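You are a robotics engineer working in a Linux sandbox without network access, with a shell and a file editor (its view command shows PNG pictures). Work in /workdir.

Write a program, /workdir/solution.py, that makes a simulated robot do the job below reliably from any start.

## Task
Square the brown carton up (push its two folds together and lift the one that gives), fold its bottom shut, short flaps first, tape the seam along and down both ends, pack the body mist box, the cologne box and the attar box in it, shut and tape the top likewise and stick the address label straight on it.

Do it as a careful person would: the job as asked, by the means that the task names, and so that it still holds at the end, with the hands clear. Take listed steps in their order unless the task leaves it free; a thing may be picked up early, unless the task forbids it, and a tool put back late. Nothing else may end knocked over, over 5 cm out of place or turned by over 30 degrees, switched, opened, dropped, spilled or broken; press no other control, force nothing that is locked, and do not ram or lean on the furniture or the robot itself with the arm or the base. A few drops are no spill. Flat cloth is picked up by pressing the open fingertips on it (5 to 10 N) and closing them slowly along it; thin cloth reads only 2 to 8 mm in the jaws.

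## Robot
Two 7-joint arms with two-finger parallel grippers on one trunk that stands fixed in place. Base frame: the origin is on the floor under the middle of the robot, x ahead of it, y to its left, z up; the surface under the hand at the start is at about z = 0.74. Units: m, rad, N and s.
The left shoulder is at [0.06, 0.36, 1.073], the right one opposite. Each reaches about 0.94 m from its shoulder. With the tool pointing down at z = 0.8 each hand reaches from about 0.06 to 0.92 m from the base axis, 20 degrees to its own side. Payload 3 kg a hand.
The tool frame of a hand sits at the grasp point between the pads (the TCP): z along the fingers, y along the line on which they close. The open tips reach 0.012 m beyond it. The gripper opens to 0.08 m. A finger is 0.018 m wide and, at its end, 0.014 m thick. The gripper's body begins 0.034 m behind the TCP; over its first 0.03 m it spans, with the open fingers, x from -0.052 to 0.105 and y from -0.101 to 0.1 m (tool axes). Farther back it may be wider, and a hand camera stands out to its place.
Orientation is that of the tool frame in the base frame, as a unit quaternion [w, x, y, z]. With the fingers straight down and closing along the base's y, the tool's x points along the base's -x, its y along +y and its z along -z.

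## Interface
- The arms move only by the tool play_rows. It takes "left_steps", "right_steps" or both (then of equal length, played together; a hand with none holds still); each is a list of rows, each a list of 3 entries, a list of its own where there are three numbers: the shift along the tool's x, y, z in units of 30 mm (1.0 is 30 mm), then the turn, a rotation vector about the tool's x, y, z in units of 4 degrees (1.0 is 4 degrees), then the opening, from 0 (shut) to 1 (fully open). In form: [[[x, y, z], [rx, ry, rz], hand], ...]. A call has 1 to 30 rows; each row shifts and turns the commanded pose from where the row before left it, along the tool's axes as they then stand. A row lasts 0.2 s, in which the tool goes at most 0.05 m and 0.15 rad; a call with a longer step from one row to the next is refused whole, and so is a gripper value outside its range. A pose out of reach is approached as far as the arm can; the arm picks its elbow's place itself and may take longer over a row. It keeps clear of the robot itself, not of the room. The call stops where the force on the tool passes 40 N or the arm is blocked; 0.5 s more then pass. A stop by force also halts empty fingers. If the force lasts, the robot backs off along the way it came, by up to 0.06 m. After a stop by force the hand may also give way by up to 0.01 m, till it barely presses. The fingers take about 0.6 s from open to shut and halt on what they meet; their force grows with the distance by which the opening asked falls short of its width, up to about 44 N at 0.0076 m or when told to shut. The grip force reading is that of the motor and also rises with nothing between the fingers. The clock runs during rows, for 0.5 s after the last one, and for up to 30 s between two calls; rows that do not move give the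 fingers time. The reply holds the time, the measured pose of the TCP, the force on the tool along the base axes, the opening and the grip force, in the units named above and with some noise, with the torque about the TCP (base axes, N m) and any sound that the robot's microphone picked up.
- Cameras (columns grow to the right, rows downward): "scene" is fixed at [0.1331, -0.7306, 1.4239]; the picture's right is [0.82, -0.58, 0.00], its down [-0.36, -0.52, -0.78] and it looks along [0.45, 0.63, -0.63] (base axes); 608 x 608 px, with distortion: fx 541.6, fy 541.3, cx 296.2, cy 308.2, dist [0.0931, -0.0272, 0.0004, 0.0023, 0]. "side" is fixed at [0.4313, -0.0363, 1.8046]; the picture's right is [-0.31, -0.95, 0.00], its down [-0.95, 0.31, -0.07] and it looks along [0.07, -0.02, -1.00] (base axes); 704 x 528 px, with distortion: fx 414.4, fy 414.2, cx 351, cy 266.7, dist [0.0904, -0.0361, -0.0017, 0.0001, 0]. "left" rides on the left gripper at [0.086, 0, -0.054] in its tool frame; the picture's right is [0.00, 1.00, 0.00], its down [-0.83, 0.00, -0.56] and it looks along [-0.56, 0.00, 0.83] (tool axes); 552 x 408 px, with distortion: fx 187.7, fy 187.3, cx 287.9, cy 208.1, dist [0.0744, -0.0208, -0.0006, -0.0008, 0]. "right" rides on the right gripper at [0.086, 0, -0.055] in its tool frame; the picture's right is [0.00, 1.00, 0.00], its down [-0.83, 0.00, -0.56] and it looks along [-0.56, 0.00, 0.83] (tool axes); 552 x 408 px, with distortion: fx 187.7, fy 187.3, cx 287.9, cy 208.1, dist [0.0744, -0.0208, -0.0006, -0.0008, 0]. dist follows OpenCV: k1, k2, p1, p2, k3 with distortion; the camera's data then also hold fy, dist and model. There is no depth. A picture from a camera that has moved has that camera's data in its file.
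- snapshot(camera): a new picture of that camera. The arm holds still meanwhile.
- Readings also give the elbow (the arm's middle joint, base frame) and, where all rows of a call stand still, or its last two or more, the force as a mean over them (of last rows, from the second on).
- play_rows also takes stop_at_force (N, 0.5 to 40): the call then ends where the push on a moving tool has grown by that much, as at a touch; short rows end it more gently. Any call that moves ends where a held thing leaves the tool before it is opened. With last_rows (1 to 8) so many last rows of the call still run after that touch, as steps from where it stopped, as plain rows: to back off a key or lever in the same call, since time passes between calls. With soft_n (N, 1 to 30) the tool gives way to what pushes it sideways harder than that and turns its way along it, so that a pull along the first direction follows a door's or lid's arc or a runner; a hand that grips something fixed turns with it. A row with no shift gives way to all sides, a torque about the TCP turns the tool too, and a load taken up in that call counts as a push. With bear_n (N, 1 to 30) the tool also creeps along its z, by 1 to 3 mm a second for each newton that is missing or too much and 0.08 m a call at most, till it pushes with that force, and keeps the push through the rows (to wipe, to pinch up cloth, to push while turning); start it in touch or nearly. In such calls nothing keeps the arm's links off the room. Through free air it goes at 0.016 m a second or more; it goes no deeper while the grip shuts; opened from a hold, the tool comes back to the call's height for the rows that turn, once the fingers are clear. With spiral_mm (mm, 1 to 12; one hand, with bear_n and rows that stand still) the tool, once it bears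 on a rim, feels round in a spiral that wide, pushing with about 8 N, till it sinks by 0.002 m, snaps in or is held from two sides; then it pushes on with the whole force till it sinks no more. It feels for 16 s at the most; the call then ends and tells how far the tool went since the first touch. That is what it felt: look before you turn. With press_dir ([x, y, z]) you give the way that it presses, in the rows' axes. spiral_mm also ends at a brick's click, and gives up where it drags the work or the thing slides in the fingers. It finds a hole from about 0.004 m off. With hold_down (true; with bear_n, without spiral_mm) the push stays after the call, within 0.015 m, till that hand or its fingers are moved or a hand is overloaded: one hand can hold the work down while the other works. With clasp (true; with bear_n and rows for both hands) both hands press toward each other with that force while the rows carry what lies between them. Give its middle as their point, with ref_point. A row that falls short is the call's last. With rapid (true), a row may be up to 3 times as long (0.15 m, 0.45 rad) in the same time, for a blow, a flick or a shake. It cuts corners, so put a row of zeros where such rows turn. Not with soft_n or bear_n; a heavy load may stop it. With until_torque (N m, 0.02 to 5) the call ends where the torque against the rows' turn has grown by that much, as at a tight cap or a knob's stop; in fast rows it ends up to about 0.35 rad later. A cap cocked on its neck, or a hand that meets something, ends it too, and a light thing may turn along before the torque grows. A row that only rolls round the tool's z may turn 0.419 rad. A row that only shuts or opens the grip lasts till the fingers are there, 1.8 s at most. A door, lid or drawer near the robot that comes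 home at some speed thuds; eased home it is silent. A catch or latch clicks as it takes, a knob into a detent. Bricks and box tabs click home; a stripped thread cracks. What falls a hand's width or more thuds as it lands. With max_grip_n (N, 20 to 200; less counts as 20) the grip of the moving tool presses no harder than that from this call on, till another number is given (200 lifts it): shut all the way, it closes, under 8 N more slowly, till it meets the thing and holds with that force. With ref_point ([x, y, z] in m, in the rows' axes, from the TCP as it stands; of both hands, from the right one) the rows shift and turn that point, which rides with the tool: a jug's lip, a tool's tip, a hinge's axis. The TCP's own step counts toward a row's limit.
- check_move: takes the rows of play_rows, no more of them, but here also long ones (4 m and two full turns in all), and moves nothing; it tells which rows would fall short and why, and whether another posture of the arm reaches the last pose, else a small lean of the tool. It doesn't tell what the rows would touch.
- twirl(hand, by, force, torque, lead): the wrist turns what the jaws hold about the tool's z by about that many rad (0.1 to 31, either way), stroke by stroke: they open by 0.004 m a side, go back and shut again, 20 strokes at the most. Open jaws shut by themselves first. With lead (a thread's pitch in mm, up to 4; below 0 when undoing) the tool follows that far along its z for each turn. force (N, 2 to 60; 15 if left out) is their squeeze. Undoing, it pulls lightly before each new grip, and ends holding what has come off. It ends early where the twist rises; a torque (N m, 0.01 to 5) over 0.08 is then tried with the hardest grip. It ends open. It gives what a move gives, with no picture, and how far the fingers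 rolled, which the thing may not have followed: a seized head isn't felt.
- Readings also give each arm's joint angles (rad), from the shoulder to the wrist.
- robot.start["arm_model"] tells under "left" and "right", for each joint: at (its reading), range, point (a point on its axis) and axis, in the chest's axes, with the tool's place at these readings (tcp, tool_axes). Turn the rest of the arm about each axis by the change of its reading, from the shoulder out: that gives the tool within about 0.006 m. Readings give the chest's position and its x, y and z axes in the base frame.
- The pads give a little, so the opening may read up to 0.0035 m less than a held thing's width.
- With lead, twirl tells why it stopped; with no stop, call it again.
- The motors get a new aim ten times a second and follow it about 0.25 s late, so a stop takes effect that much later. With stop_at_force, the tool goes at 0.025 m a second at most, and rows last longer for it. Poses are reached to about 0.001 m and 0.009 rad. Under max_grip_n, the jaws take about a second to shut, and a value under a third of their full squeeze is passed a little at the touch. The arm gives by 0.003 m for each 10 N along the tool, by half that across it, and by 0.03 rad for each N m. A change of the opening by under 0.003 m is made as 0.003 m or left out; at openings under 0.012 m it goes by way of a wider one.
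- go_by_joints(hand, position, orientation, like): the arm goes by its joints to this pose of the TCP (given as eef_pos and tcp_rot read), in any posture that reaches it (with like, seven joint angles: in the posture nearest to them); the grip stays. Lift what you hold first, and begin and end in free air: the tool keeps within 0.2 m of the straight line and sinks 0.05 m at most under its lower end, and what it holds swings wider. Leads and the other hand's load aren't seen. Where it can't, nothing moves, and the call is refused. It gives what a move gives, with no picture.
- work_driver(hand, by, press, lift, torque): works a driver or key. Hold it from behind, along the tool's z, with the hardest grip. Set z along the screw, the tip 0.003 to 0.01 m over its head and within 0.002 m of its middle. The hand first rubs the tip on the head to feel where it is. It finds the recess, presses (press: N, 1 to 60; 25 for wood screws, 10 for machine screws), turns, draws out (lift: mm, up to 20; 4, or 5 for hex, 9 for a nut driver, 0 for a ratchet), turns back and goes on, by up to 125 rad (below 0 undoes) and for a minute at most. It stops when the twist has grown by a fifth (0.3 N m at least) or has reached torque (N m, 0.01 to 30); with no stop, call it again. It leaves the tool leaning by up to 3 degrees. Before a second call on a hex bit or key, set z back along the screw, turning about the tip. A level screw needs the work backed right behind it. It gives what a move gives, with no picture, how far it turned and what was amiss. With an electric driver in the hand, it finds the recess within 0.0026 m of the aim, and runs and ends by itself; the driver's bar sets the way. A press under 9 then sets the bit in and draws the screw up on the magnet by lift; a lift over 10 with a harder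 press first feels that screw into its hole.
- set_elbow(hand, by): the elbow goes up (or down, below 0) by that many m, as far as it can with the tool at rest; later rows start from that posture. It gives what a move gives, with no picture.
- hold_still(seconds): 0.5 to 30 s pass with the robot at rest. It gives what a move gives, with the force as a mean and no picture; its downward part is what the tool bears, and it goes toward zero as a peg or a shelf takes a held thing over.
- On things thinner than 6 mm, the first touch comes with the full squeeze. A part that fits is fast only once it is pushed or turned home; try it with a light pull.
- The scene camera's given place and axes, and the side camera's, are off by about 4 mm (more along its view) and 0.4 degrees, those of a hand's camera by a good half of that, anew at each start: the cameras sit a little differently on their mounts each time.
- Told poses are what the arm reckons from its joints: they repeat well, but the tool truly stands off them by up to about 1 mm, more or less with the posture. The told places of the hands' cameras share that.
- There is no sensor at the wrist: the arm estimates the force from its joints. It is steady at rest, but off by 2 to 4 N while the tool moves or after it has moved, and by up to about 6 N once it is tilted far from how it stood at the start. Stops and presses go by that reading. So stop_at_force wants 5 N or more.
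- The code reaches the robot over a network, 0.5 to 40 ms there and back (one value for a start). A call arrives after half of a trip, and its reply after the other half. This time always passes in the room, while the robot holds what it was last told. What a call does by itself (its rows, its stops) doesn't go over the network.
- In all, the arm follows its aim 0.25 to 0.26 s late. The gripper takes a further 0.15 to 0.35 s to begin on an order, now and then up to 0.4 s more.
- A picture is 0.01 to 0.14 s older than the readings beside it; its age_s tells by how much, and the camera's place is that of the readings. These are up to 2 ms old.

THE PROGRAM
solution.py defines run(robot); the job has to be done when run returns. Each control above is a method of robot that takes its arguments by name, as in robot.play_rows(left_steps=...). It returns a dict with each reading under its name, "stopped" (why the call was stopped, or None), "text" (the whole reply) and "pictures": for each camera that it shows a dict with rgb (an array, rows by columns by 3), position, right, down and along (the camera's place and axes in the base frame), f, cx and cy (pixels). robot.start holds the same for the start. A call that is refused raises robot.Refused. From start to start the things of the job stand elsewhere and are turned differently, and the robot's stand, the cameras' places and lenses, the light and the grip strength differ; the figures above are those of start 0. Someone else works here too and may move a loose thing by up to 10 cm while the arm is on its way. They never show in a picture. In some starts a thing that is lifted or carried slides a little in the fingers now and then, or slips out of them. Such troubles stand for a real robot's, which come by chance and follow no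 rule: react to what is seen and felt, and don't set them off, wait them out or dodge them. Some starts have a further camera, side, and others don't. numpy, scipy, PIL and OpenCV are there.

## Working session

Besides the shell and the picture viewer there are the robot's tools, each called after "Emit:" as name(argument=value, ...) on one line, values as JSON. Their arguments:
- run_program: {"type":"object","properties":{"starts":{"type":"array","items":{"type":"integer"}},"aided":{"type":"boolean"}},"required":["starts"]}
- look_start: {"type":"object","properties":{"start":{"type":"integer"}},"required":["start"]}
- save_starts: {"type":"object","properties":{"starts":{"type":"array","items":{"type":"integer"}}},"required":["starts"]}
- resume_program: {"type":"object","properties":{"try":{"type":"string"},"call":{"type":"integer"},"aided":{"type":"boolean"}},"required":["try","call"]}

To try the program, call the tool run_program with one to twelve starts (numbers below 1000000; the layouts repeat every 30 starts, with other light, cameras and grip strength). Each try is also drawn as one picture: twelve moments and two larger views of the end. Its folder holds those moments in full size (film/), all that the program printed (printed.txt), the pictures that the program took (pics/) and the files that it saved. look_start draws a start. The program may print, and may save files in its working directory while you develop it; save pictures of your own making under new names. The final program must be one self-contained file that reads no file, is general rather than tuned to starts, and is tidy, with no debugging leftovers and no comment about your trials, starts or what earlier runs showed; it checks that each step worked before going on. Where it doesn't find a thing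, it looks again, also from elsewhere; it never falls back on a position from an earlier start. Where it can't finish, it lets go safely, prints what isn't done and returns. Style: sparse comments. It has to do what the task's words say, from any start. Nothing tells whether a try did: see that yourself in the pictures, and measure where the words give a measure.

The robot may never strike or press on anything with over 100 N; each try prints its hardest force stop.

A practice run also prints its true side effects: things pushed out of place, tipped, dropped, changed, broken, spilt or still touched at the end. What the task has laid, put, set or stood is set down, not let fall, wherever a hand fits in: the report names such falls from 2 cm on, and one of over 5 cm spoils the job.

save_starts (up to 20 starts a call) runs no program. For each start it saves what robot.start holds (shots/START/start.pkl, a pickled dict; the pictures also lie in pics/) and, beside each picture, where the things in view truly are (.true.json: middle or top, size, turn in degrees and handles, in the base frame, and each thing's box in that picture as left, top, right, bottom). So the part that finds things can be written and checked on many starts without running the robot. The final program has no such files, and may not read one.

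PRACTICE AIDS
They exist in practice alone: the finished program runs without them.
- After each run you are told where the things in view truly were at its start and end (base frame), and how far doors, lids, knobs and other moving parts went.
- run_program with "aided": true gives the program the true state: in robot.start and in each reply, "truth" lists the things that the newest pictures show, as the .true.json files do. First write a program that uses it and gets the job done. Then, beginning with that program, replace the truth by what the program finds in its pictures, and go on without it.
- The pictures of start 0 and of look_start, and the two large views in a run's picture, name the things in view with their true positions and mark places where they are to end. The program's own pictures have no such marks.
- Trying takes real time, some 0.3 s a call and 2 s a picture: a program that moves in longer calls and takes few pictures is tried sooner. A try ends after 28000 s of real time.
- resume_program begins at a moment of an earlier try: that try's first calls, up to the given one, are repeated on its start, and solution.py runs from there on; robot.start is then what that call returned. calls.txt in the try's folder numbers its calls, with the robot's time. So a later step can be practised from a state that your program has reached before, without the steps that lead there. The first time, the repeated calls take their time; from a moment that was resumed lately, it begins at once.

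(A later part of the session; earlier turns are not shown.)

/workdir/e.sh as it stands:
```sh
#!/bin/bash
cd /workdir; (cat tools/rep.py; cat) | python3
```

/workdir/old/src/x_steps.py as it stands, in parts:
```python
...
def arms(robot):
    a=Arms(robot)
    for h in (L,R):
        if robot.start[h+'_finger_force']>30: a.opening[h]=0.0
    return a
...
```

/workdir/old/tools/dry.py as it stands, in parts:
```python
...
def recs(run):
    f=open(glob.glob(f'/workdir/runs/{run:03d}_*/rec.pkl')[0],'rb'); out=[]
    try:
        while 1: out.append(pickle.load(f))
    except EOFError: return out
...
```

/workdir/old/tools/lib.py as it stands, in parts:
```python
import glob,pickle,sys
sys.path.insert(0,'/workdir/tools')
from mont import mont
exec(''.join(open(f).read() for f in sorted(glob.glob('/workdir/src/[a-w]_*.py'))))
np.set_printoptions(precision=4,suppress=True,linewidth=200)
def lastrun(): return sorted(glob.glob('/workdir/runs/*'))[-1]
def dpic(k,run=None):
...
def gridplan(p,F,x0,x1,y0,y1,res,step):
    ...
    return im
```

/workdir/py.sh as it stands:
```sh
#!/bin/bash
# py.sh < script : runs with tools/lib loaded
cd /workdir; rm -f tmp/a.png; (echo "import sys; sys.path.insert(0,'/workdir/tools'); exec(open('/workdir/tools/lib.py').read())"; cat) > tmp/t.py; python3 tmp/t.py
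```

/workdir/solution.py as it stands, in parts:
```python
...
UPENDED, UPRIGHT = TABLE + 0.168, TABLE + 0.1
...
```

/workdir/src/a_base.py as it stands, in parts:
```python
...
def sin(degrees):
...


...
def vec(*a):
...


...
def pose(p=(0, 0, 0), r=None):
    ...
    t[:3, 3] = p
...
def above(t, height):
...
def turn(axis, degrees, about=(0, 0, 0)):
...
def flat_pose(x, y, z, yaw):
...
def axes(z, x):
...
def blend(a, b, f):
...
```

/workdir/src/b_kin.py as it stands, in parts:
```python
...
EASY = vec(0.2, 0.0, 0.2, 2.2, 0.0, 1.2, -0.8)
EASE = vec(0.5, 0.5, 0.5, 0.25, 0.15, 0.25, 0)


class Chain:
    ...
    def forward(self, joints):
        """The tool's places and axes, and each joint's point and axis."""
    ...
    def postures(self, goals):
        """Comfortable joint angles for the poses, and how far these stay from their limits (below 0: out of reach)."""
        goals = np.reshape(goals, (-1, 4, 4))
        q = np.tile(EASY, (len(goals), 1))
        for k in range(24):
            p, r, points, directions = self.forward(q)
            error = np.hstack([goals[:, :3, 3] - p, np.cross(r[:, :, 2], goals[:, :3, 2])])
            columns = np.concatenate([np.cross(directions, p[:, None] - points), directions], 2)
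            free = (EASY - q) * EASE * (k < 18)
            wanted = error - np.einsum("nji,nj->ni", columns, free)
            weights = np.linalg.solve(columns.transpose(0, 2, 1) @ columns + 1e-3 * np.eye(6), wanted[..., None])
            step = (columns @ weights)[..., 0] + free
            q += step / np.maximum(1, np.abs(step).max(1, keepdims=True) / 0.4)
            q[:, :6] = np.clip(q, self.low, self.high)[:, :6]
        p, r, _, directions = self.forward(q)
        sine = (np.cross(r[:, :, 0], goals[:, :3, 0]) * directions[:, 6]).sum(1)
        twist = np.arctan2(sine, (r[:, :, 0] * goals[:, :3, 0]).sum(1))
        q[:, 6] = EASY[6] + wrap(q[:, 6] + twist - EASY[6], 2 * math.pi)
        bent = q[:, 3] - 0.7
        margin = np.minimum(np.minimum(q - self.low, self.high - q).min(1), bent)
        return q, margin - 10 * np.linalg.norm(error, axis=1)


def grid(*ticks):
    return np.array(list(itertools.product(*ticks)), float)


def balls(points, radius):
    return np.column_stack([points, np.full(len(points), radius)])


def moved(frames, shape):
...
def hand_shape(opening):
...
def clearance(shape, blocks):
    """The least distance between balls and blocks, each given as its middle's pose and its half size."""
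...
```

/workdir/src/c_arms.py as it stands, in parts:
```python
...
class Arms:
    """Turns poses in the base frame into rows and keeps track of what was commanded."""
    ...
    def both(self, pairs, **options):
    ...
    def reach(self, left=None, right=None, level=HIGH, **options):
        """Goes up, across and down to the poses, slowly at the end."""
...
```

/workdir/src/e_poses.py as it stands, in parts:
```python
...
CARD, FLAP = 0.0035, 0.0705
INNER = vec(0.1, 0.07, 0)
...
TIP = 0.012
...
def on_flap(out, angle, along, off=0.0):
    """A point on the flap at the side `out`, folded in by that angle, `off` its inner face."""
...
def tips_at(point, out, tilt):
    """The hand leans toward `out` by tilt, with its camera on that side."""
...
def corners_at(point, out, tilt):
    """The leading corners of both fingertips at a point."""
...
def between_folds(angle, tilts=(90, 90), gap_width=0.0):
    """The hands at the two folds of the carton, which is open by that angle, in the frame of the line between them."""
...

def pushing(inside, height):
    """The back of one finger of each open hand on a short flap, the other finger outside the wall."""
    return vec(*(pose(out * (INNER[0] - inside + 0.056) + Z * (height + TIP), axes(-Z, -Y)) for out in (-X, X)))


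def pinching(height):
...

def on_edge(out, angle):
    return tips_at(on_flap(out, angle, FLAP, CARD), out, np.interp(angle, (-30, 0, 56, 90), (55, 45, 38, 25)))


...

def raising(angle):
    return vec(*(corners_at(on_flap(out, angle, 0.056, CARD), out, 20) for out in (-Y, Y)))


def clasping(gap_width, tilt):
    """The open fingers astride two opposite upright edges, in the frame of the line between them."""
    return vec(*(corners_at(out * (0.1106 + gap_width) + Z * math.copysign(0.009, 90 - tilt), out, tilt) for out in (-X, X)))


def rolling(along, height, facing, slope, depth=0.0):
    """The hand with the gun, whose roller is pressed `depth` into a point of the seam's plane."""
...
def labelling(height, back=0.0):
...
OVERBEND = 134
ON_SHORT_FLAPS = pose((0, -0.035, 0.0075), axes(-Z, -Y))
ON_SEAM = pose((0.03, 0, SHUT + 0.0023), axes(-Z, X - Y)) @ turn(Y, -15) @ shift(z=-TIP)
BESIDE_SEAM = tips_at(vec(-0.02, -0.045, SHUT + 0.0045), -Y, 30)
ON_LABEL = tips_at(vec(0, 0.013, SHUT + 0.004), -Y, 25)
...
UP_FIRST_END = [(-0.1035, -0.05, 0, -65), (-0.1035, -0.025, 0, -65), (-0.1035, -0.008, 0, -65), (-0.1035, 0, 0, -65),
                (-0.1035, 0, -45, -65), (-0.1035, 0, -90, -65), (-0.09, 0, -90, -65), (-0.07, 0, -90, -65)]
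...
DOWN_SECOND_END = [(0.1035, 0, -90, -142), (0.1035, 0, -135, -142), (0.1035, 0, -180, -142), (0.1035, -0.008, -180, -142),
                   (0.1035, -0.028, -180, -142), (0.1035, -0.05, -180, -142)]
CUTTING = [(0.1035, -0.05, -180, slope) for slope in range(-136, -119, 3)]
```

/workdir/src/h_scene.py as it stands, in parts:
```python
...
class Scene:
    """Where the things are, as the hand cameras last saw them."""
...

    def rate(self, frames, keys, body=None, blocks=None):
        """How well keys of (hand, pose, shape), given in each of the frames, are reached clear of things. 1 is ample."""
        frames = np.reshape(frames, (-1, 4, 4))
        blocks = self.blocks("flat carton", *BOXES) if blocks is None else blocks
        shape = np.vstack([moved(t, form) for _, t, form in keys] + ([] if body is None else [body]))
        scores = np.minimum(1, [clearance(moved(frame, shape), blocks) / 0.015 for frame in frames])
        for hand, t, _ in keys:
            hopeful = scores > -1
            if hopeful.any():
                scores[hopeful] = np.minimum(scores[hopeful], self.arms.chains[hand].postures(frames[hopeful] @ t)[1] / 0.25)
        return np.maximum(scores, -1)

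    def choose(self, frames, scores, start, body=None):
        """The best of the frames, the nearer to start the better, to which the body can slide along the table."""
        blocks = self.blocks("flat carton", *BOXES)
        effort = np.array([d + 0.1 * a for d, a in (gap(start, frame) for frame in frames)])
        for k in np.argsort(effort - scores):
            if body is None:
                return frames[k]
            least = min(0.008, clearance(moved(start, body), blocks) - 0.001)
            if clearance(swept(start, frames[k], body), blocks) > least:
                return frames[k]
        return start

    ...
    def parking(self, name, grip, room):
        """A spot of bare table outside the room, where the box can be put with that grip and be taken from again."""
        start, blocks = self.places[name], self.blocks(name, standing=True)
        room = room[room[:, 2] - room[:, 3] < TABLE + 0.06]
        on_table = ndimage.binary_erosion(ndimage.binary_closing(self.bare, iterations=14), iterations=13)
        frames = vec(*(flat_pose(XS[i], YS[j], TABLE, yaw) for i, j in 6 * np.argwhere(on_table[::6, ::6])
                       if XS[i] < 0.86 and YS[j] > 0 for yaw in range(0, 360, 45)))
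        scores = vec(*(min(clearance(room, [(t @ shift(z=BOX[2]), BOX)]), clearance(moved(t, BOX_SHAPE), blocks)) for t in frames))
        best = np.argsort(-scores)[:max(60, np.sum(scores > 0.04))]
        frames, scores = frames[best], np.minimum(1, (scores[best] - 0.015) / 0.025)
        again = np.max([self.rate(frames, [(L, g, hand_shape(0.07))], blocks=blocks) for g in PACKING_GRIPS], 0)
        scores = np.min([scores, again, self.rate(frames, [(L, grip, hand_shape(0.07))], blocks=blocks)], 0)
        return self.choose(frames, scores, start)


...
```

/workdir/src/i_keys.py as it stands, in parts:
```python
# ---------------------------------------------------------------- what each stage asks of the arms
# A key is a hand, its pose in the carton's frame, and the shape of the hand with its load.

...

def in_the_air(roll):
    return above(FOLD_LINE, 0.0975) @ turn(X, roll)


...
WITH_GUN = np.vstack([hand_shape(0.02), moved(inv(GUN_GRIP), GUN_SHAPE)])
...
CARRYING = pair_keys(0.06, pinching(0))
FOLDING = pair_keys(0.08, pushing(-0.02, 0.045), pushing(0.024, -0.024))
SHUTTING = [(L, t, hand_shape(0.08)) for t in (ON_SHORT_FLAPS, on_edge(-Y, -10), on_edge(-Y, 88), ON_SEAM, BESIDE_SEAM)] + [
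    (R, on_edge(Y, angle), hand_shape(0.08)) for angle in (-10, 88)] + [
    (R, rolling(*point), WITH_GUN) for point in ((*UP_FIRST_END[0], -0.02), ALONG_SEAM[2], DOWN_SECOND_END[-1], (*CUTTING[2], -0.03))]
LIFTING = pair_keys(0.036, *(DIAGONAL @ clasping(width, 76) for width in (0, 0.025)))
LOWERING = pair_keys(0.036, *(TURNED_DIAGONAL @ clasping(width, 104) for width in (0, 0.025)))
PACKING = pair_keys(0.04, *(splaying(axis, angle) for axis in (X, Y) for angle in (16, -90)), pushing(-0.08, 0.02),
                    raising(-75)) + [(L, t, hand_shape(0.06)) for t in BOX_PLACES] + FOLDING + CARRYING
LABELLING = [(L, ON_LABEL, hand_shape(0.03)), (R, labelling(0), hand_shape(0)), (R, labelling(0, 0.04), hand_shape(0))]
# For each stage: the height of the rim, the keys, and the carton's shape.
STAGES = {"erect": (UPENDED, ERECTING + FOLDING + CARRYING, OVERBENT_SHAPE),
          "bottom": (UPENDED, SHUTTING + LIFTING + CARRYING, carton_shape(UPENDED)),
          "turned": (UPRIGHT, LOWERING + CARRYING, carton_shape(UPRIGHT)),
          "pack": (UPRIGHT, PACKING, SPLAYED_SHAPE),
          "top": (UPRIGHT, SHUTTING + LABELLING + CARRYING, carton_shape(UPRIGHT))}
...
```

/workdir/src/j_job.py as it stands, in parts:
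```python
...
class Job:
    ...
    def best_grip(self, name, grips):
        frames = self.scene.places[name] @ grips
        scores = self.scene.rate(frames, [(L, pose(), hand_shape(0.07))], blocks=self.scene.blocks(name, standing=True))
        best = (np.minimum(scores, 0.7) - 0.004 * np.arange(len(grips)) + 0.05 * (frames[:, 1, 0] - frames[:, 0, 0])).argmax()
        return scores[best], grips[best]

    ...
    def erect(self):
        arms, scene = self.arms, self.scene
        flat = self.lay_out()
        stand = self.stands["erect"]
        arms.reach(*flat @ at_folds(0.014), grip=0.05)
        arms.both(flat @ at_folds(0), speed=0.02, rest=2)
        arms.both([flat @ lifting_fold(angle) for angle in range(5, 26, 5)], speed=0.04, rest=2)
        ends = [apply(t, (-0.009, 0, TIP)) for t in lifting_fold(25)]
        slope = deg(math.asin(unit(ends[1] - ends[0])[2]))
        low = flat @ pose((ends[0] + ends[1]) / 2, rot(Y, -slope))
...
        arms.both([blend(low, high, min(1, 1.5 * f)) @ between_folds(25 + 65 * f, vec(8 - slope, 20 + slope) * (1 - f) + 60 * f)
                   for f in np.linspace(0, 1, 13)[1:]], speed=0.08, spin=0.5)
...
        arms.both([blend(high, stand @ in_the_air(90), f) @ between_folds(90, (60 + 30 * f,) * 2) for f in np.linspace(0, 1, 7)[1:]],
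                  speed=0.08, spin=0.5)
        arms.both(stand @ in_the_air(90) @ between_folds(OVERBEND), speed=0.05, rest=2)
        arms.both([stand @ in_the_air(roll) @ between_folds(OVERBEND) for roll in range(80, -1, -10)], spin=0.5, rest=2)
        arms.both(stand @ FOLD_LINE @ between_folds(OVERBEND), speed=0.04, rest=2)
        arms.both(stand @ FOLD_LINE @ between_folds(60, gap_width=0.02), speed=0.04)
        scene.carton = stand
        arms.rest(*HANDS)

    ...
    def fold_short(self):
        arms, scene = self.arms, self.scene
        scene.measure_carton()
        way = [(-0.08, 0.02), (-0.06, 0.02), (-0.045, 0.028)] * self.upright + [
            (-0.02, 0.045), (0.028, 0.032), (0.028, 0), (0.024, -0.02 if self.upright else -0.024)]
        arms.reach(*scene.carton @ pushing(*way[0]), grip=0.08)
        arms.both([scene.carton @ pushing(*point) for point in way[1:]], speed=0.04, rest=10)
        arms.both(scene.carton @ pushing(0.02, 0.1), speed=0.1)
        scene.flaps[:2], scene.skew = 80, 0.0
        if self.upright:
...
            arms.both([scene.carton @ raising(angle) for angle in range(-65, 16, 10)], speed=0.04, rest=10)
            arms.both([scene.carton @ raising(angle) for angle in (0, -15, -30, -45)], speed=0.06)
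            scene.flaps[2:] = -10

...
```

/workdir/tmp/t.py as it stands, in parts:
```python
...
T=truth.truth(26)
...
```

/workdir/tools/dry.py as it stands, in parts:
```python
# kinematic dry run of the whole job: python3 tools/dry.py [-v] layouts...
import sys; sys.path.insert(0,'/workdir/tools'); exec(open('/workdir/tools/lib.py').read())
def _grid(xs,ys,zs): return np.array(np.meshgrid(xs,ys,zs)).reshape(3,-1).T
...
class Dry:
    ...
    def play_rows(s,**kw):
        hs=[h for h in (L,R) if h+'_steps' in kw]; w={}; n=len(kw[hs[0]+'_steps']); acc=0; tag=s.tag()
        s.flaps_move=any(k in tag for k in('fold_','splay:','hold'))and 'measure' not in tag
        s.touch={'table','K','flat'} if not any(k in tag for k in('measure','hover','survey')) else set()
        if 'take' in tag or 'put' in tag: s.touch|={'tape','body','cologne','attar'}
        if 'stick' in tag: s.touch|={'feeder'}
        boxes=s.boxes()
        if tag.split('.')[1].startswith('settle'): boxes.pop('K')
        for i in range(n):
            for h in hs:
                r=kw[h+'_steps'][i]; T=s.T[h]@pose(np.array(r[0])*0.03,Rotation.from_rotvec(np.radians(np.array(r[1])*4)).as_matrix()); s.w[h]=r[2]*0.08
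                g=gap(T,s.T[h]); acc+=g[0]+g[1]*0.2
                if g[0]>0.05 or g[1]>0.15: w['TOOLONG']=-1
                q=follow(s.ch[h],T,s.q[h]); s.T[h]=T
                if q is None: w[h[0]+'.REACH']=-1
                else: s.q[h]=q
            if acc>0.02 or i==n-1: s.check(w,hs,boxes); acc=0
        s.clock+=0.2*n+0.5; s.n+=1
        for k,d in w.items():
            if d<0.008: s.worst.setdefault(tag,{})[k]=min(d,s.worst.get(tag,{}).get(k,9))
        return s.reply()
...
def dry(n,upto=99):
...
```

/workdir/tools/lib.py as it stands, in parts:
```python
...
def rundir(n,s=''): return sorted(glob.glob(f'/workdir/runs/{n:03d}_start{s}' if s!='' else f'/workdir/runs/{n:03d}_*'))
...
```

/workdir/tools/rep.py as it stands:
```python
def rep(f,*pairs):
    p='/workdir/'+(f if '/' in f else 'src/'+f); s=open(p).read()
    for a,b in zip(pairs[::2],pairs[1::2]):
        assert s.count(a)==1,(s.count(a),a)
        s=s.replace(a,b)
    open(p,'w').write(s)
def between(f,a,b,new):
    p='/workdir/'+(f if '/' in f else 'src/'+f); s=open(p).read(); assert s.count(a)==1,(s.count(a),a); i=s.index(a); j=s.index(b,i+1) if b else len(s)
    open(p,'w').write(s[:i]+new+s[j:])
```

```bash
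cd /workdir && ./e.sh <<'E'
rep('b_kin.py','''        return q, margin - 10 * np.linalg.norm(error, axis=1)
''','''        return q, margin - 10 * np.linalg.norm(error, axis=1)

    def links(self, joints):
        """Points inside the hand (the first four), the wrist and the forearm, which are all about GIRTH thick."""
        p, r, points, directions = self.forward(joints)
        wrist, along = points[:, 5], directions[:, 4]
        forearm = along * ((points[:, 3] - wrist) * along).sum(1, keepdims=True)
        return np.stack([p + r @ (0, y, z) for y, z in ((-0.04, -0.1), (0.04, -0.1), (0, -0.15), (0, -0.21))] + [
            wrist + directions[:, 5] * d for d in (-0.055, 0.055)] + [wrist + forearm * f for f in (0.2, 0.4, 0.6, 0.8)], 1)
''','EASE = vec(0.5, 0.5, 0.5, 0.25, 0.15, 0.25, 0)\n','EASE = vec(0.5, 0.5, 0.5, 0.25, 0.15, 0.25, 0)\nGIRTH = 0.115\n')
between('h_scene.py','    def rate(','    def choose(','''    def rate(self, frames, keys, body=None, blocks=None):
        """How well the keys, given in each of the frames, are reached clear of the things and the other arm. 1 is ample."""
        frames = np.reshape(frames, (-1, 4, 4))
        blocks = self.blocks("flat carton", *BOXES) if blocks is None else blocks
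        shape = np.vstack([room_for(pose(), keys)] + ([] if body is None else [body]))
        scores = np.minimum(1, [clearance(moved(frame, shape), blocks) / 0.015 for frame in frames])
        for key in keys:
            hopeful, links = scores > -1, []
            if not hopeful.any():
                break
            for hand, (t, _) in key.items():
                joints, margins = self.arms.chains[hand].postures(frames[hopeful] @ t)
                scores[hopeful] = np.minimum(scores[hopeful], margins / 0.25)
                links.append(self.arms.chains[hand].links(joints))
            if len(links) == 2:
                apart = np.linalg.norm(links[0][:, :, None] - links[1][:, None], axis=3)
                apart[:, :4, :4] = 1
                scores[hopeful] = np.minimum(scores[hopeful], (apart.min((1, 2)) - GIRTH) / 0.025)
        return np.maximum(scores, -1)

''')
rep('h_scene.py','self.rate(frames, [(L, g, hand_shape(0.07))], blocks=blocks) for','self.rate(frames @ g, AT_BOX, blocks=blocks) for',
'self.rate(frames, [(L, grip, hand_shape(0.07))], blocks=blocks)','self.rate(frames @ grip, AT_BOX, blocks=blocks)')
rep('j_job.py','[(L, pose(), hand_shape(0.07))]','AT_BOX')
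between('i_keys.py','# A key is a hand','def in_the_air','''# A key holds, for one hand or both, a pose in the carton's frame and the shape of the hand with its load.

def pair_keys(opening, *pairs):
    return [{hand: (t, hand_shape(opening)) for hand, t in zip(HANDS, pair)} for pair in pairs]


def room_for(frame, keys):
    return np.vstack([moved(frame @ t, shape) for key in keys for t, shape in key.values()])


''')
between('i_keys.py','SHUTTING = ','LIFTING = ','''SHUTTING = pair_keys(0.08, (ON_SHORT_FLAPS, on_edge(Y, -10)), (ON_SHORT_FLAPS, on_edge(Y, 56)),
                     (on_edge(-Y, -15), on_edge(Y, 56)), (on_edge(-Y, 28), on_edge(Y, 88))) + [
    {L: (left, hand_shape(0.08)), R: (rolling(*point), WITH_GUN)}
    for left, point in ((ON_SEAM, (*UP_FIRST_END[0], -0.02)), (ON_SEAM, UP_FIRST_END[0]), (ON_SEAM, UP_FIRST_END[-1]),
                        (BESIDE_SEAM, DOWN_SECOND_END[-1]), (BESIDE_SEAM, (*CUTTING[2], -0.03)))]
''')
between('i_keys.py','LABELLING = ','# For each stage','''LABELLING = pair_keys(0.03, (ON_LABEL, labelling(0)), (ON_LABEL, labelling(0, 0.04)))
AT_BOX = [{L: (pose(), hand_shape(0.07))}]
''')
rep('e_poses.py','np.interp(angle, (-30, 0, 56, 90), (55, 45, 38, 25)))','np.interp(angle, (-30, 0, 56, 90), (50, 45, 42, 27)) + 5 * out[1])')
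between('j_job.py','        high = above(flat, 0.22)','        arms.both([stand @ in_the_air(roll)','''        frames = [above(low, z) for z in (0.025, 0.05, 0.075)]
        frames += [blend(frames[-1], stand @ in_the_air(90), min(1, f)) for f in np.arange(1, 13) / 5]
        angles = np.interp(range(15), (0, 7, 14), (28, 55, 100))
        tilts = [(np.interp(a, (25, 55, 100), (8 - slope, 30, 90)), np.interp(a, (25, 55, 100), (20 + slope, 35, 90))) for a in angles]
        del scene.places["flat carton"], self.rooms["flat"]
        arms.both([frame @ between_folds(a, tilt) for frame, a, tilt in zip(frames, angles, tilts)] + [
            frames[-1] @ between_folds(OVERBEND)], speed=0.08, spin=0.5, rest=2)
''')
E
cat > tools/maps.py <<'E'
exec(open('/workdir/tools/lib.py').read())
class Rb: start=pickle.load(open('/workdir/shots/0/start.pkl','rb'))
sc=Scene(Arms(Rb))
def show(keys,rim,yaws,xs=(0.36,0.41,0.46,0.52,0.64),ys=np.arange(-0.26,0.17,0.06)):
    print('  yaw '+''.join(f'x={x:<8}' for x in xs),' y',ys[[0,-1]])
    F=vec(*(flat_pose(x,y,rim,a) for a in yaws for x in xs for y in ys)); S=sc.rate(F,keys).reshape(len(yaws),len(xs),-1)
    for a,s in zip(yaws,S): print(f'{a:5d} '+'  '.join(''.join('.' if v<=0 else '#' if v>=1 else str(int(v*10)) for v in r) for r in s))
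if __name__=='__main__':
    for st in sys.argv[1:]:
        print(st); rim,keys,_=STAGES[st]; show(keys,rim,{'erect':range(-156,-90,12),'turned':range(-108,-30,12),'pack':range(-156,-50,12)}.get(st,range(-204,-100,12)))
E
python3 tools/maps.py erect bottom turned pack top
```

```text
erect
  yaw x=0.36    x=0.41    x=0.46    x=0.52    x=0.64      y [-0.26  0.16]
 -156 ........  ........  ..0120..  .36882..  .....3..
 -144 ......2.  ....344.  ..048#60  1569##83  ....###9
 -132 ....0563  ...049#8  00248###  778#####  ..4#####
 -120 ....0241  ...15896  43469###  49######  .8######
 -108 ........  .1242013  .1697679  .16#####  .049####
  -96 ........  ........  ...320.1  ...37767  ........
bottom
  yaw x=0.36    x=0.41    x=0.46    x=0.52    x=0.64      y [-0.26  0.16]
 -204 ........  ........  ........  ........  ........
 -192 ........  ........  ........  ........  ........
 -180 ........  ........  ........  ........  ........
 -168 ........  ........  1.......  ........  ........
 -156 ........  ........  742124..  ##85....  ........
 -144 ........  744204..  ##987...  2.......  ........
 -132 4100....  9##70...  ###3....  ........  ........
 -120 4797....  49#80...  1.......  ........  ........
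 -108 .2353...  .15.....  ........  ........  ........
turned
  yaw x=0.36    x=0.41    x=0.46    x=0.52    x=0.64      y [-0.26  0.16]
 -108 ........  ........  ........  ........  ........
  -96 ........  ........  ..0453..  ...4860.  ........
  -84 ...0130.  ....4751  ....37#6  ....158#  .....03.
  -72 .....31.  .....251  .....036  ......03  ........
  -60 ......1.  .......1  ........  ........  ........
  -48 ........  ........  ........  ........  ........
  -36 ........  ........  ........  ........  ........
pack
  yaw x=0.36    x=0.41    x=0.46    x=0.52    x=0.64      y [-0.26  0.16]Traceback (most recent call last):
  File "/workdir/tools/maps.py", line 10, in <module>
    print(st); rim,keys,_=STAGES[st]; show(keys,rim,{'erect':range(-156,-90,12),'turned':range(-108,-30,12),'pack':range(-156,-50,12)}.get(st,range(-204,-100,12)))
                                      ~~~~^^^^^^^^^^^^^^^^^^^^^^^^^^^^^^^^^^^^^^^^^^^^^^^^^^^^^^^^^^^^^^^^^^^^^^^^^^^^^^^^^^^^^^^^^^^^^^^^^^^^^^^^^^^^^^^^^^^^^^^^^
  File "/workdir/tools/maps.py", line 6, in show
    F=vec(*(flat_pose(x,y,rim,a) for a in yaws for x in xs for y in ys)); S=sc.rate(F,keys).reshape(len(yaws),len(xs),-1)
                                                                            ~~~~~~~^^^^^^^^
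  File "<string>", line 852, in rate
  File "<string>", line 916, in room_for
AttributeError: 'tuple' object has no attribute 'values'
```

```bash
cd /workdir && ./e.sh <<'E'
rep('i_keys.py','[(L, t, hand_shape(0.06)) for t in BOX_PLACES]','[{L: (t, hand_shape(0.06))} for t in BOX_PLACES]')
E
./py.sh <<'E'
__name__='x'; exec(open('tools/maps.py').read())
Y4=(-192,-168,-144,-120)
for n,k in (('short+edge',SHUTTING[:2]),('edge+edge',SHUTTING[2:4]),('seam+gun',SHUTTING[4:7]),('gun only',[{R:k[R]} for k in SHUTTING[4:]]),('beside+gun',SHUTTING[7:]),('lifting',LIFTING)):
    print(n,end=''); show(k,UPENDED,Y4)
print('pack',end=''); show(PACKING,UPRIGHT,(-156,-132,-108,-84,-60))
print('carry',end=''); show(CARRYING,UPRIGHT,(-192,-156,-120,-84,-60))
E
```

```text
short+edge  yaw x=0.36    x=0.41    x=0.46    x=0.52    x=0.64      y [-0.26  0.16]
 -192 0...27#6  65458##4  ######93  ######83  .8####75
 -168 888###95  ########  ########  ########  .#######
 -144 ######84  #######9  ########  ########  .######2
 -120 ######83  #######8  ########  #######3  ........
edge+edge  yaw x=0.36    x=0.41    x=0.46    x=0.52    x=0.64      y [-0.26  0.16]
 -192 0026###8  668#####  ########  ########  ########
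 -168 568#61..  #####754  ########  ########  ########
 -144 #982....  ###604..  #####941  #######9  ########
 -120 ###7....  ###81...  ####5...  #####51.  ####9...
seam+gun  yaw x=0.36    x=0.41    x=0.46    x=0.52    x=0.64      y [-0.26  0.16]
 -192 #####83.  ######84  #######9  ########  59##71..
 -168 #####93.  ######83  #######9  #####9..  ........
 -144 ######60  ######1.  ####7...  2.......  ........
 -120 #####5..  ####0...  1.......  ........  ........
gun only  yaw x=0.36    x=0.41    x=0.46    x=0.52    x=0.64      y [-0.26  0.16]
 -192 ........  ........  ....0...  ....4520  568#71..
 -168 ......07  ......29  2....16#  953247..  ........
 -144 ......24  7445451.  ####7...  2.......  ........
 -120 #####5..  ####0...  ##5.....  ........  ........
beside+gun  yaw x=0.36    x=0.41    x=0.46    x=0.52    x=0.64      y [-0.26  0.16]
 -192 ........  ........  ....0...  ....4520  768#####
 -168 ......02  ......28  2....16#  953247##  ########
 -144 ......2.  74454574  #######9  ########  ########
 -120 ####6...  #####3..  #####741  ########  ########
lifting  yaw x=0.36    x=0.41    x=0.46    x=0.52    x=0.64      y [-0.26  0.16]
 -192 ........  ........  ........  ........  ........
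 -168 ........  ........  1.......  ........  ........
 -144 62...041  #6423585  ##988###  ########  6#######
 -120 ####999#  ########  ########  ########  ########
pack  yaw x=0.36    x=0.41    x=0.46    x=0.52    x=0.64      y [-0.26  0.16]
 -156 ........  ........  ....0...  ...03...  ........
 -132 ........  ........  .....1.3  .00259#8  ...49#0.
 -108 ........  ....03..  ....36..  ....0350  ........
  -84 ........  ........  ........  ........  ........
  -60 ........  ........  ........  ........  ........
carry  yaw x=0.36    x=0.41    x=0.46    x=0.52    x=0.64      y [-0.26  0.16]
 -192 ...2760.  ..26#50.  358#84..  ####62..  ..752...
 -156 ..048#85  3469####  9#######  ########  .#######
 -120 457##62.  49####74  49######  49######  48######
  -84 ...0560.  ....4951  ....37#6  ....158#  .....03.
  -60 ......1.  .......1  ........  ........  ........
```

```bash
cd /workdir && cat >> tools/maps.py <<'E'
def why(keys,K):
    for i,key in enumerate(keys):
        out=[]; lk=[]
        for h,(t,_) in key.items():
            c=sc.arms.chains[h]; q,m=c.postures(K@t); mm=np.minimum(q-c.low,c.high-q)[0]; lk.append(c.links(q)[0])
            if m[0]<0.25: out.append(f'{h[0]}.q{mm.argmin()+1}={q[0,mm.argmin()]:.2f}({m[0]:.2f})')
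        if len(lk)==2:
            d=np.linalg.norm(lk[0][:,None]-lk[1][None],axis=2); d[:4,:4]=1
            if d.min()-GIRTH<0.025: out.append(f'apart{tuple(map(int,np.unravel_index(d.argmin(),d.shape)))}={(d.min()-GIRTH)*1000:.0f}')
        if out: print(f' [{i}]',*out,end='')
    print()
E
./py.sh <<'E'
__name__='x'; exec(open('tools/maps.py').read())
for K in ((0.38,-0.02,-108),(0.38,0.04,-120),(0.38,-0.08,-120),(0.45,-0.05,-132),(0.40,0,-84)):
    print('pack',K,end=''); why(PACKING,flat_pose(K[0],K[1],UPRIGHT,K[2]))
for K in ((0.38,-0.02,-128),(0.38,-0.1,-120)):
    print('erect',K,end=''); why(STAGES['erect'][1],flat_pose(K[0],K[1],UPENDED,K[2]))
for K in ((0.38,-0.02,-128),(0.38,-0.1,-135),(0.4,-0.1,-170)):
    print('bottom',K,end=''); why(STAGES['bottom'][1],flat_pose(K[0],K[1],UPENDED,K[2]))
for tl in (10,20):
    k=pair_keys(0.06,pinching(0)@turn(Y,-tl)); print('carry',tl,end=''); show(k,UPRIGHT,(-192,-156,-120,-84,-60))
print('lower',end=''); show(LOWERING,UPRIGHT,(-108,-96,-84,-72,-60,-36))
E
```

```text
pack (0.38, -0.02, -108) [0] r.q4=2.81(0.22) [1] r.q4=2.87(0.17) [2] l.q7=1.83(0.25) [3] apart(3, 5)=21 [4] r.q4=3.04(-1.00) [5] l.q4=2.80(0.24) [9] r.q4=2.98(0.06) [10] r.q4=2.87(0.17)
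pack (0.38, 0.04, -120) [2] l.q4=2.99(0.04) [3] l.q4=2.85(0.19) [4] r.q4=3.04(-0.61) [5] l.q4=3.04(-1.32) [9] r.q4=2.91(0.13) [11] l.q4=2.82(0.22)
pack (0.38, -0.08, -120) [0] r.q4=2.96(0.08) [1] r.q4=3.02(0.02) [4] r.q4=3.04(-4.39) [9] r.q4=3.04(-1.19) [10] r.q4=3.02(0.02)
pack (0.45, -0.05, -132) [1] r.q4=2.81(0.22) [4] r.q4=3.04(-1.16) [9] r.q4=2.95(0.09) [10] r.q4=2.82(0.22)
pack (0.4, 0, -84) [2] l.q7=1.99(0.09) [3] apart(3, 5)=-11 [4] l.q4=2.92(0.12) [5] l.q7=2.01(0.07) [9] l.q4=2.81(0.22) [11] apart(3, 5)=16
erect (0.38, -0.02, -128) [3] r.q4=2.99(0.05) [4] r.q4=2.92(0.12)
erect (0.38, -0.1, -120) [0] l.q4=2.81(0.22) [3] r.q4=3.04(-0.61) [4] r.q4=3.04(-0.17)
bottom (0.38, -0.02, -128) [2] l.q4=3.04(-0.47) [3] l.q4=2.90(0.13) [7] l.q4=2.88(0.16) [8] l.q4=2.88(0.16) [9] r.q4=2.80(0.24) [10] r.q4=2.82(0.22)
bottom (0.38, -0.1, -135) [2] l.q4=2.87(0.17) [7] r.q4=2.79(0.24) [8] r.q4=2.79(0.24) [9] r.q4=2.90(0.14) [10] r.q4=2.90(0.14)
bottom (0.4, -0.1, -170) [7] r.q4=3.04(-9.17) [8] r.q4=3.04(-9.55) [9] r.q2=-1.73(-2.97) [10] r.q4=3.04(-4.87) [11] r.q4=2.85(0.19)
carry 10  yaw x=0.36    x=0.41    x=0.46    x=0.52    x=0.64      y [-0.26  0.16]
 -192 ....5###  ...49###  .148####  .8######  ...6###9
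 -156 ...04##9  ..159###  557#####  ########  .#######
 -120 2247#730  88####86  ########  ########  ########
  -84 9###83..  9####73.  9#####85  9#######  #######8
  -60 #99##4..  #99##83.  #99###74  #99#####  8999##..
carry 20  yaw x=0.36    x=0.41    x=0.46    x=0.52    x=0.64      y [-0.26  0.16]
 -192 ....5#63  ...39#86  .038####  .2######  .....###
 -156 ....18##  ...16###  4456####  ########  ..######
 -120 22469742  889####8  ########  ########  ########
  -84 ####83..  #####73.  ######85  ########  ########
  -60 ####73..  #####73.  ######74  #######9  ######..
lower  yaw x=0.36    x=0.41    x=0.46    x=0.52    x=0.64      y [-0.26  0.16]
 -108 ........  ........  ........  ........  ........
  -96 0.......  32......  #65453..  7####60.  ........
  -84 9531134.  #9655783  #######6  ########  ..7####9
  -72 ##8778##  ########  ########  ########  ########
  -60 ########  ########  ########  ########  ########
  -36 .0564335  049#8779  48######  9#######  .#######
```

```bash
cd /workdir && ./e.sh <<'E'
between('e_poses.py','def pushing(','def on_edge(','''def pushing(inside, height, tilt=0):
    """The back of one finger of each open hand on a short flap, the other finger outside the wall."""
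    hand = turn(X, -tilt) @ pose(Z * TIP, axes(-Z, -Y))
    return vec(*(pose(out * (INNER[0] - inside + 0.056) + (0, -0.03 * sin(tilt), height + 0.009 * sin(tilt))) @ hand
                 for out in (-X, X)))


def pinching(height):
    return vec(*(tips_at(vec(0.05, 0.072, 0) * s + Z * (0.044 + height), X * s, 15) for s in (-1, 1)))


''')
between('e_poses.py','def raising(','def clasping(','''def raising(angle):
    return vec(*(corners_at(on_flap(out, angle, FLAP, CARD) - Z * 0.014, out, tilt) for out, tilt in ((-Y, 0), (Y, 22))))


''')
rep('i_keys.py','pushing(-0.08, 0.02),\n                    raising(-75))','pushing(-0.08, 0.02, 20),\n                    pushing(0.024, -0.02, 20), raising(-65), raising(15))',' + FOLDING + CARRYING\nLAB',' + CARRYING\nLAB')
between('j_job.py','        way = [(-0.08','        scene.flaps[:2], scene.skew','''        way = [(-0.02, 0.045), (0.028, 0.032), (0.028, 0), (0.024, -0.02 if self.upright else -0.024), (0.02, 0.1)]
        way = [scene.carton @ pushing(*point, tilt=20 * self.upright)
               for point in [(-0.08, 0.02), (-0.06, 0.02), (-0.045, 0.028)] * self.upright + way]
        arms.reach(*way[0], grip=0.08)
        arms.both(way[1:-1], speed=0.04, rest=10)
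        arms.both(way[-1], speed=0.1)
''')
rep('j_job.py','''            arms.reach(*scene.carton @ raising(-75), grip=0.06)
            arms.both([scene.carton @ raising(angle) for angle in range(-65, 16, 10)]''','''            arms.reach(*scene.carton @ raising(-65), grip=0.06)
            arms.both([scene.carton @ raising(angle) for angle in range(-55, 16, 10)]''')
E
export OMP_NUM_THREADS=1; python3 tools/maps.py pack | head -9; time python3 tools/dry.py 12 0 2>&1 | tail -80
```

```text
pack
  yaw x=0.36    x=0.41    x=0.46    x=0.52    x=0.64      y [-0.26  0.16]
 -156 .....0..  .....42.  ....1665  ....6865  ........
 -144 ........  .....10.  ....1553  ...36#96  ........
 -132 ........  .....2..  .0.03641  .01358#8  ........
 -120 .....0..  ....14..  ..002440  ..012477  ........
 -108 ....02..  ....020.  ....0240  ....023.  ........
  -96 .....0..  .....02.  ......11  ........  ........
  -84 ........  ........  ........  ........  ........
== 12 near 0.22 t=692 calls=340 pics=46 jumps=4 cpu=43 e(0.47,0.01,-132) b(0.38,-0.11,-120) t(0.39,0.10,-144) p(0.47,0.07,-144) t(0.45,0.10,-180)
  1.lay_out:222<erect r.q4=0.00
  1.erect:244 l.REACH l.q7=0.00 l.q6=0.04
  1.erect:246 l.REACH l.q6=0.04
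  1.erect:247 l.REACH l.q6=0.04
  1.erect:248 l.REACH l.q6=0.04
  1.erect:250 l.REACH l.q6=0.04
  3.fold_long:291<shut r.rear~neck=4
  3.fold_long:292<shut l.rear~rear=7
  3.touch<tape:317 r.fore~neck=-15
  3._roll<tape:318 r.fore~neck=7
  4.turn_over:345 r.REACH r.wrist-own=-6 r.q4=0.02
  4.turn_over:347 r.REACH r.wrist-own=-6 r.q4=0.02
  4.turn_over:348 r.REACH r.wrist-own=-6 r.q4=0.02
  4.turn_over:349 r.REACH r.wrist-own=-6 r.q4=0.02
  4.turn_over:350 r.REACH r.wrist-own=-6 r.q4=0.02
  4.turn_over:353 r.REACH r.wrist-own=-6 r.q4=0.02
  10.fold_long:291<shut r.rear~neck=4
  10.fold_long:292<shut l.rear~rear=7
  10.put:191<tape r.REACH r.q4=0.00
== 0 near 0.27 t=699 calls=339 pics=46 jumps=4 cpu=40 e(0.50,-0.02,-108) b(0.43,-0.11,-120) t(0.48,0.04,-84) p(0.52,0.07,-132) t(0.50,0.07,-180)
  1.erect:244 l.q6=0.00
  1.erect:246 l.q2=0.00 l.q6=0.02
  1.erect:247 l.wrist-table=-30 l.q2=0.00
  1.erect:248 l.wrist-table=-35 l.q2=0.00 l.q6=0.01
  1.erect:250 l.wrist-table=-3
  3.fold_long:291<shut r.rear~neck=4
  3.fold_long:292<shut l.rear~rear=7
  3.touch<tape:317 r.fore~neck=-63
  3._roll<tape:318 r.fore~neck=-37
  3.tape:319<shut l.neck~fore=7
  4.turn_over:353 r.REACH r.q5=0.00 r.q6=0.00
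  7.take:171<take_box l.neck-K=7
  7.take:172<take_box l.neck-K=7
  10.fold_long:291<shut r.rear~neck=4
  10.fold_long:292<shut l.rear~rear=7
  10.put:191<tape r.q4=0.03
real	0m43.478s
user	1m22.459s
sys	0m0.153s
```

```bash
cd /workdir && ./e.sh <<'E'
rep('tools/dry.py','''            if acc>0.02 or i==n-1: s.check''','''            if os.environ.get('TR') and re.search(os.environ['TR'],tag) and (i%int(os.environ.get('EV',4))==0 or i==n-1): print(tag,i,*[f'{h[0]} {s.T[h][:3,3].round(2)} {s.q[h].round(2)}'+(f' easy {s.ch[h].postures(s.T[h])[0][0].round(1)}' if os.environ.get('EZ') else '') for h in hs if h[0] in os.environ.get('H','lr')])
            if acc>0.02 or i==n-1: s.check''','import sys; sys','import re,sys; sys')
E
export OMP_NUM_THREADS=1; UPTO=2 TR='erect:24[46]' H=l EZ=1 python3 tools/dry.py 12 | head -30; ./py.sh <<'E'
for n,k,r in recs(rundir(15)[0])[:10]: print(np.round(r['left_eef_pos'],2),np.round(r['left_joint angles'],2),np.round(r['right_joint angles'],2))
E
```

```text
1.erect:244 0 l [0.26 0.02 0.77] [ 1.06  0.41 -0.26  2.6  -1.44 -0.14  1.24] easy [ 1.   0.4  0.2  2.8  0.4 -0.2 -0.3]
1.erect:244 4 l [0.26 0.03 0.81] [ 0.7   0.26  0.11  2.56 -2.13 -0.05  1.89] easy [ 0.7  0.2  0.4  2.9  0.4 -0.3 -0.4]
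1.erect:244 8 l [0.29 0.05 0.85] [ 0.3   0.19  0.41  2.53 -2.5  -0.12  2.08] easy [ 0.7  0.1  0.4  2.6  2.1 -0.1 -2.1]
1.erect:244 12 l [0.33 0.08 0.88] [-0.26  0.21  0.83  2.48 -2.67 -0.23  1.96] easy [ 0.5 -0.1  0.5  2.8  1.5  0.1 -1.8]
1.erect:244 16 l [0.38 0.12 0.9 ] [-0.52  0.27  0.94  2.38 -2.73 -0.37  1.77] easy [ 0.4 -0.2  0.4  2.8  1.2  0.3 -1.8]
1.erect:244 20 l [0.42 0.14 0.93] [-0.59  0.35  0.92  2.23 -2.82 -0.54  1.65] easy [ 0.3 -0.2  0.2  2.7  1.   0.5 -1.9]
1.erect:244 22 l [0.45 0.16 0.95] [-0.59  0.35  0.92  2.23 -2.82 -0.54  1.65] easy [ 0.2 -0.2  0.2  2.7  0.9  0.6 -1.9]
1.erect:244 0 l [0.46 0.16 0.95] [-0.59  0.35  0.92  2.23 -2.82 -0.54  1.65] easy [ 0.2 -0.1  0.2  2.6  0.9  0.7 -1.9]
1.erect:244 4 l [0.48 0.17 0.96] [-0.59  0.35  0.92  2.23 -2.82 -0.54  1.65] easy [ 0.1 -0.1  0.1  2.5  1.   0.8 -2.1]
1.erect:244 8 l [0.48 0.16 0.96] [-0.59  0.35  0.92  2.23 -2.82 -0.54  1.65] easy [ 0.1 -0.   0.1  2.5  1.3  1.  -2.4]
1.erect:244 12 l [0.48 0.15 0.95] [-0.59  0.35  0.92  2.23 -2.82 -0.54  1.65] easy [ 0.   0.1  0.1  2.5  1.4  1.3 -2.6]
1.erect:244 16 l [0.48 0.13 0.95] [-0.59  0.35  0.92  2.23 -2.82 -0.54  1.65] easy [-0.   0.3  0.1  2.4  1.5  1.6 -2.7]
1.erect:244 20 l [0.47 0.09 0.95] [-0.59  0.35  0.92  2.23 -2.82 -0.54  1.65] easy [ 0.   0.3  0.1  2.4  1.6  1.5 -2.7]
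1.erect:244 21 l [0.47 0.09 0.95] [-0.59  0.35  0.92  2.23 -2.82 -0.54  1.65] easy [ 0.   0.3  0.1  2.4  1.6  1.5 -2.7]
1.erect:246 0 l [0.47 0.09 0.95] [-0.59  0.35  0.92  2.23 -2.82 -0.54  1.65] easy [ 0.   0.3  0.1  2.4  1.6  1.5 -2.6]
1.erect:246 4 l [0.47 0.09 0.95] [-0.59  0.35  0.92  2.23 -2.82 -0.54  1.65] easy [ 0.   0.3  0.1  2.5  1.6  1.5 -2.3]
1.erect:246 8 l [0.47 0.09 0.95] [-0.59  0.35  0.92  2.23 -2.82 -0.54  1.65] easy [ 0.   0.3  0.1  2.5  1.6  1.5 -2. ]
1.erect:246 12 l [0.47 0.09 0.96] [-0.59  0.35  0.92  2.23 -2.82 -0.54  1.65] easy [ 0.   0.3  0.1  2.5  1.6  1.5 -1.6]
1.erect:246 16 l [0.47 0.09 0.96] [-0.59  0.35  0.92  2.23 -2.82 -0.54  1.65] easy [ 0.   0.3  0.1  2.5  1.6  1.5 -1.2]
1.erect:246 19 l [0.47 0.09 0.96] [-0.59  0.35  0.92  2.23 -2.82 -0.54  1.65] easy [ 0.   0.3  0.1  2.5  1.6  1.5 -1.2]
== 12 near 0.22 t=125 calls=63 pics=11 jumps=1 cpu=16 e(0.47,0.01,-132) b(0.38,-0.11,-120) t(0.39,-0.11,-72) p(0.47,0.07,-144) t(0.45,0.10,-180)
  1.lay_out:222<erect r.q4=0.00
  1.erect:244 l.REACH l.q7=0.00 l.q6=0.04
  1.erect:246 l.REACH l.q6=0.04
  1.erect:247 l.REACH l.q6=0.04
  1.erect:248 l.REACH l.q6=0.04
  1.erect:250 l.REACH l.q6=0.04Traceback (most recent call last):
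  File "/workdir/tmp/t.py", line 2, in <module>
    for n,k,r in recs(rundir(15)[0])[:10]: print(np.round(r['left_eef_pos'],2),np.round(r['left_joint angles'],2),np.round(r['right_joint angles'],2))
                 ~~~~^^^^^^^^^^^^^^^
  File "<string>", line 23, in recs
FileNotFoundError: [Errno 2] No such file or directory: '/workdir/runs/015_start12/rec.pkl'
```

```bash
cd /workdir && ./py.sh <<'E'
for d in sorted(glob.glob('runs/*')):
    if not os.path.exists(d+'/rec.pkl'): continue
    R_=recs(d)
    for i,(n,k,r) in enumerate(R_):
        if n in('go_by_joints','set_elbow'):
            h=k['hand']; print(d[5:8],n,h,'dt',round(r['clock']-R_[i-1][2]['clock'],1) if i else '?', 'from',np.round(R_[i-1][2][h+'_joint angles'],2) if i else '', 'like',np.round(k.get('like',0),2),'got',np.round(r[h+'_joint angles'],2),np.round(np.array(r[h+'_eef_pos'])-k.get('position',0),4), [l[:150] for l in r['text'].split('\n') if not l.startswith(('left_','right_','chest','clock'))])
E
grep -l set_elbow runs/*/calls.txt; grep -h -B1 -A1 go_by_joints runs/03[03]*/calls.txt | cut -c1-80 | head -20
```

```text
016 go_by_joints left dt 4.9 from [-1.94  0.66  2.33  2.48 -0.51  1.2   0.17] like [ 0.58 -0.68  0.48  2.85  0.31  0.6   0.12] got [ 0.58 -0.68  0.48  2.84  0.31  0.61  0.12] [ 0.0001 -0.0002  0.0002] []
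017 go_by_joints left dt 4.9 from [-2.01  0.65  2.19  2.33 -0.54  1.27 -0.06] like [ 0.01 -0.35  0.01  2.36  0.    1.12 -0.5 ] got [ 0.01 -0.35  0.01  2.37  0.    1.12 -0.5 ] [-0.0002  0.0002  0.0003] []
018 go_by_joints left dt 4.9 from [-2.01  0.64  2.19  2.33 -0.54  1.27 -0.06] like [ 0.01 -0.35  0.01  2.36  0.    1.12 -0.5 ] got [ 0.01 -0.35  0.01  2.36  0.    1.13 -0.5 ] [ 0.0002 -0.0003  0.0001] []
033 go_by_joints right dt ? from  like [ 0.01 -0.35  0.01  2.36  0.    1.12 -0.5 ] got [ 0.01 -0.35  0.01  2.36  0.    1.13 -0.51] [-0.0003  0.     -0.0001] []
40 90.8 s play_rows
41 95.7 s go_by_joints
42 95.7 s snapshot
--
40 90.8 s play_rows
41 95.7 s go_by_joints
42 95.7 s snapshot
--
163 294.5 s play_rows
164 298.8 s go_by_joints
165 301.4 s play_rows
```

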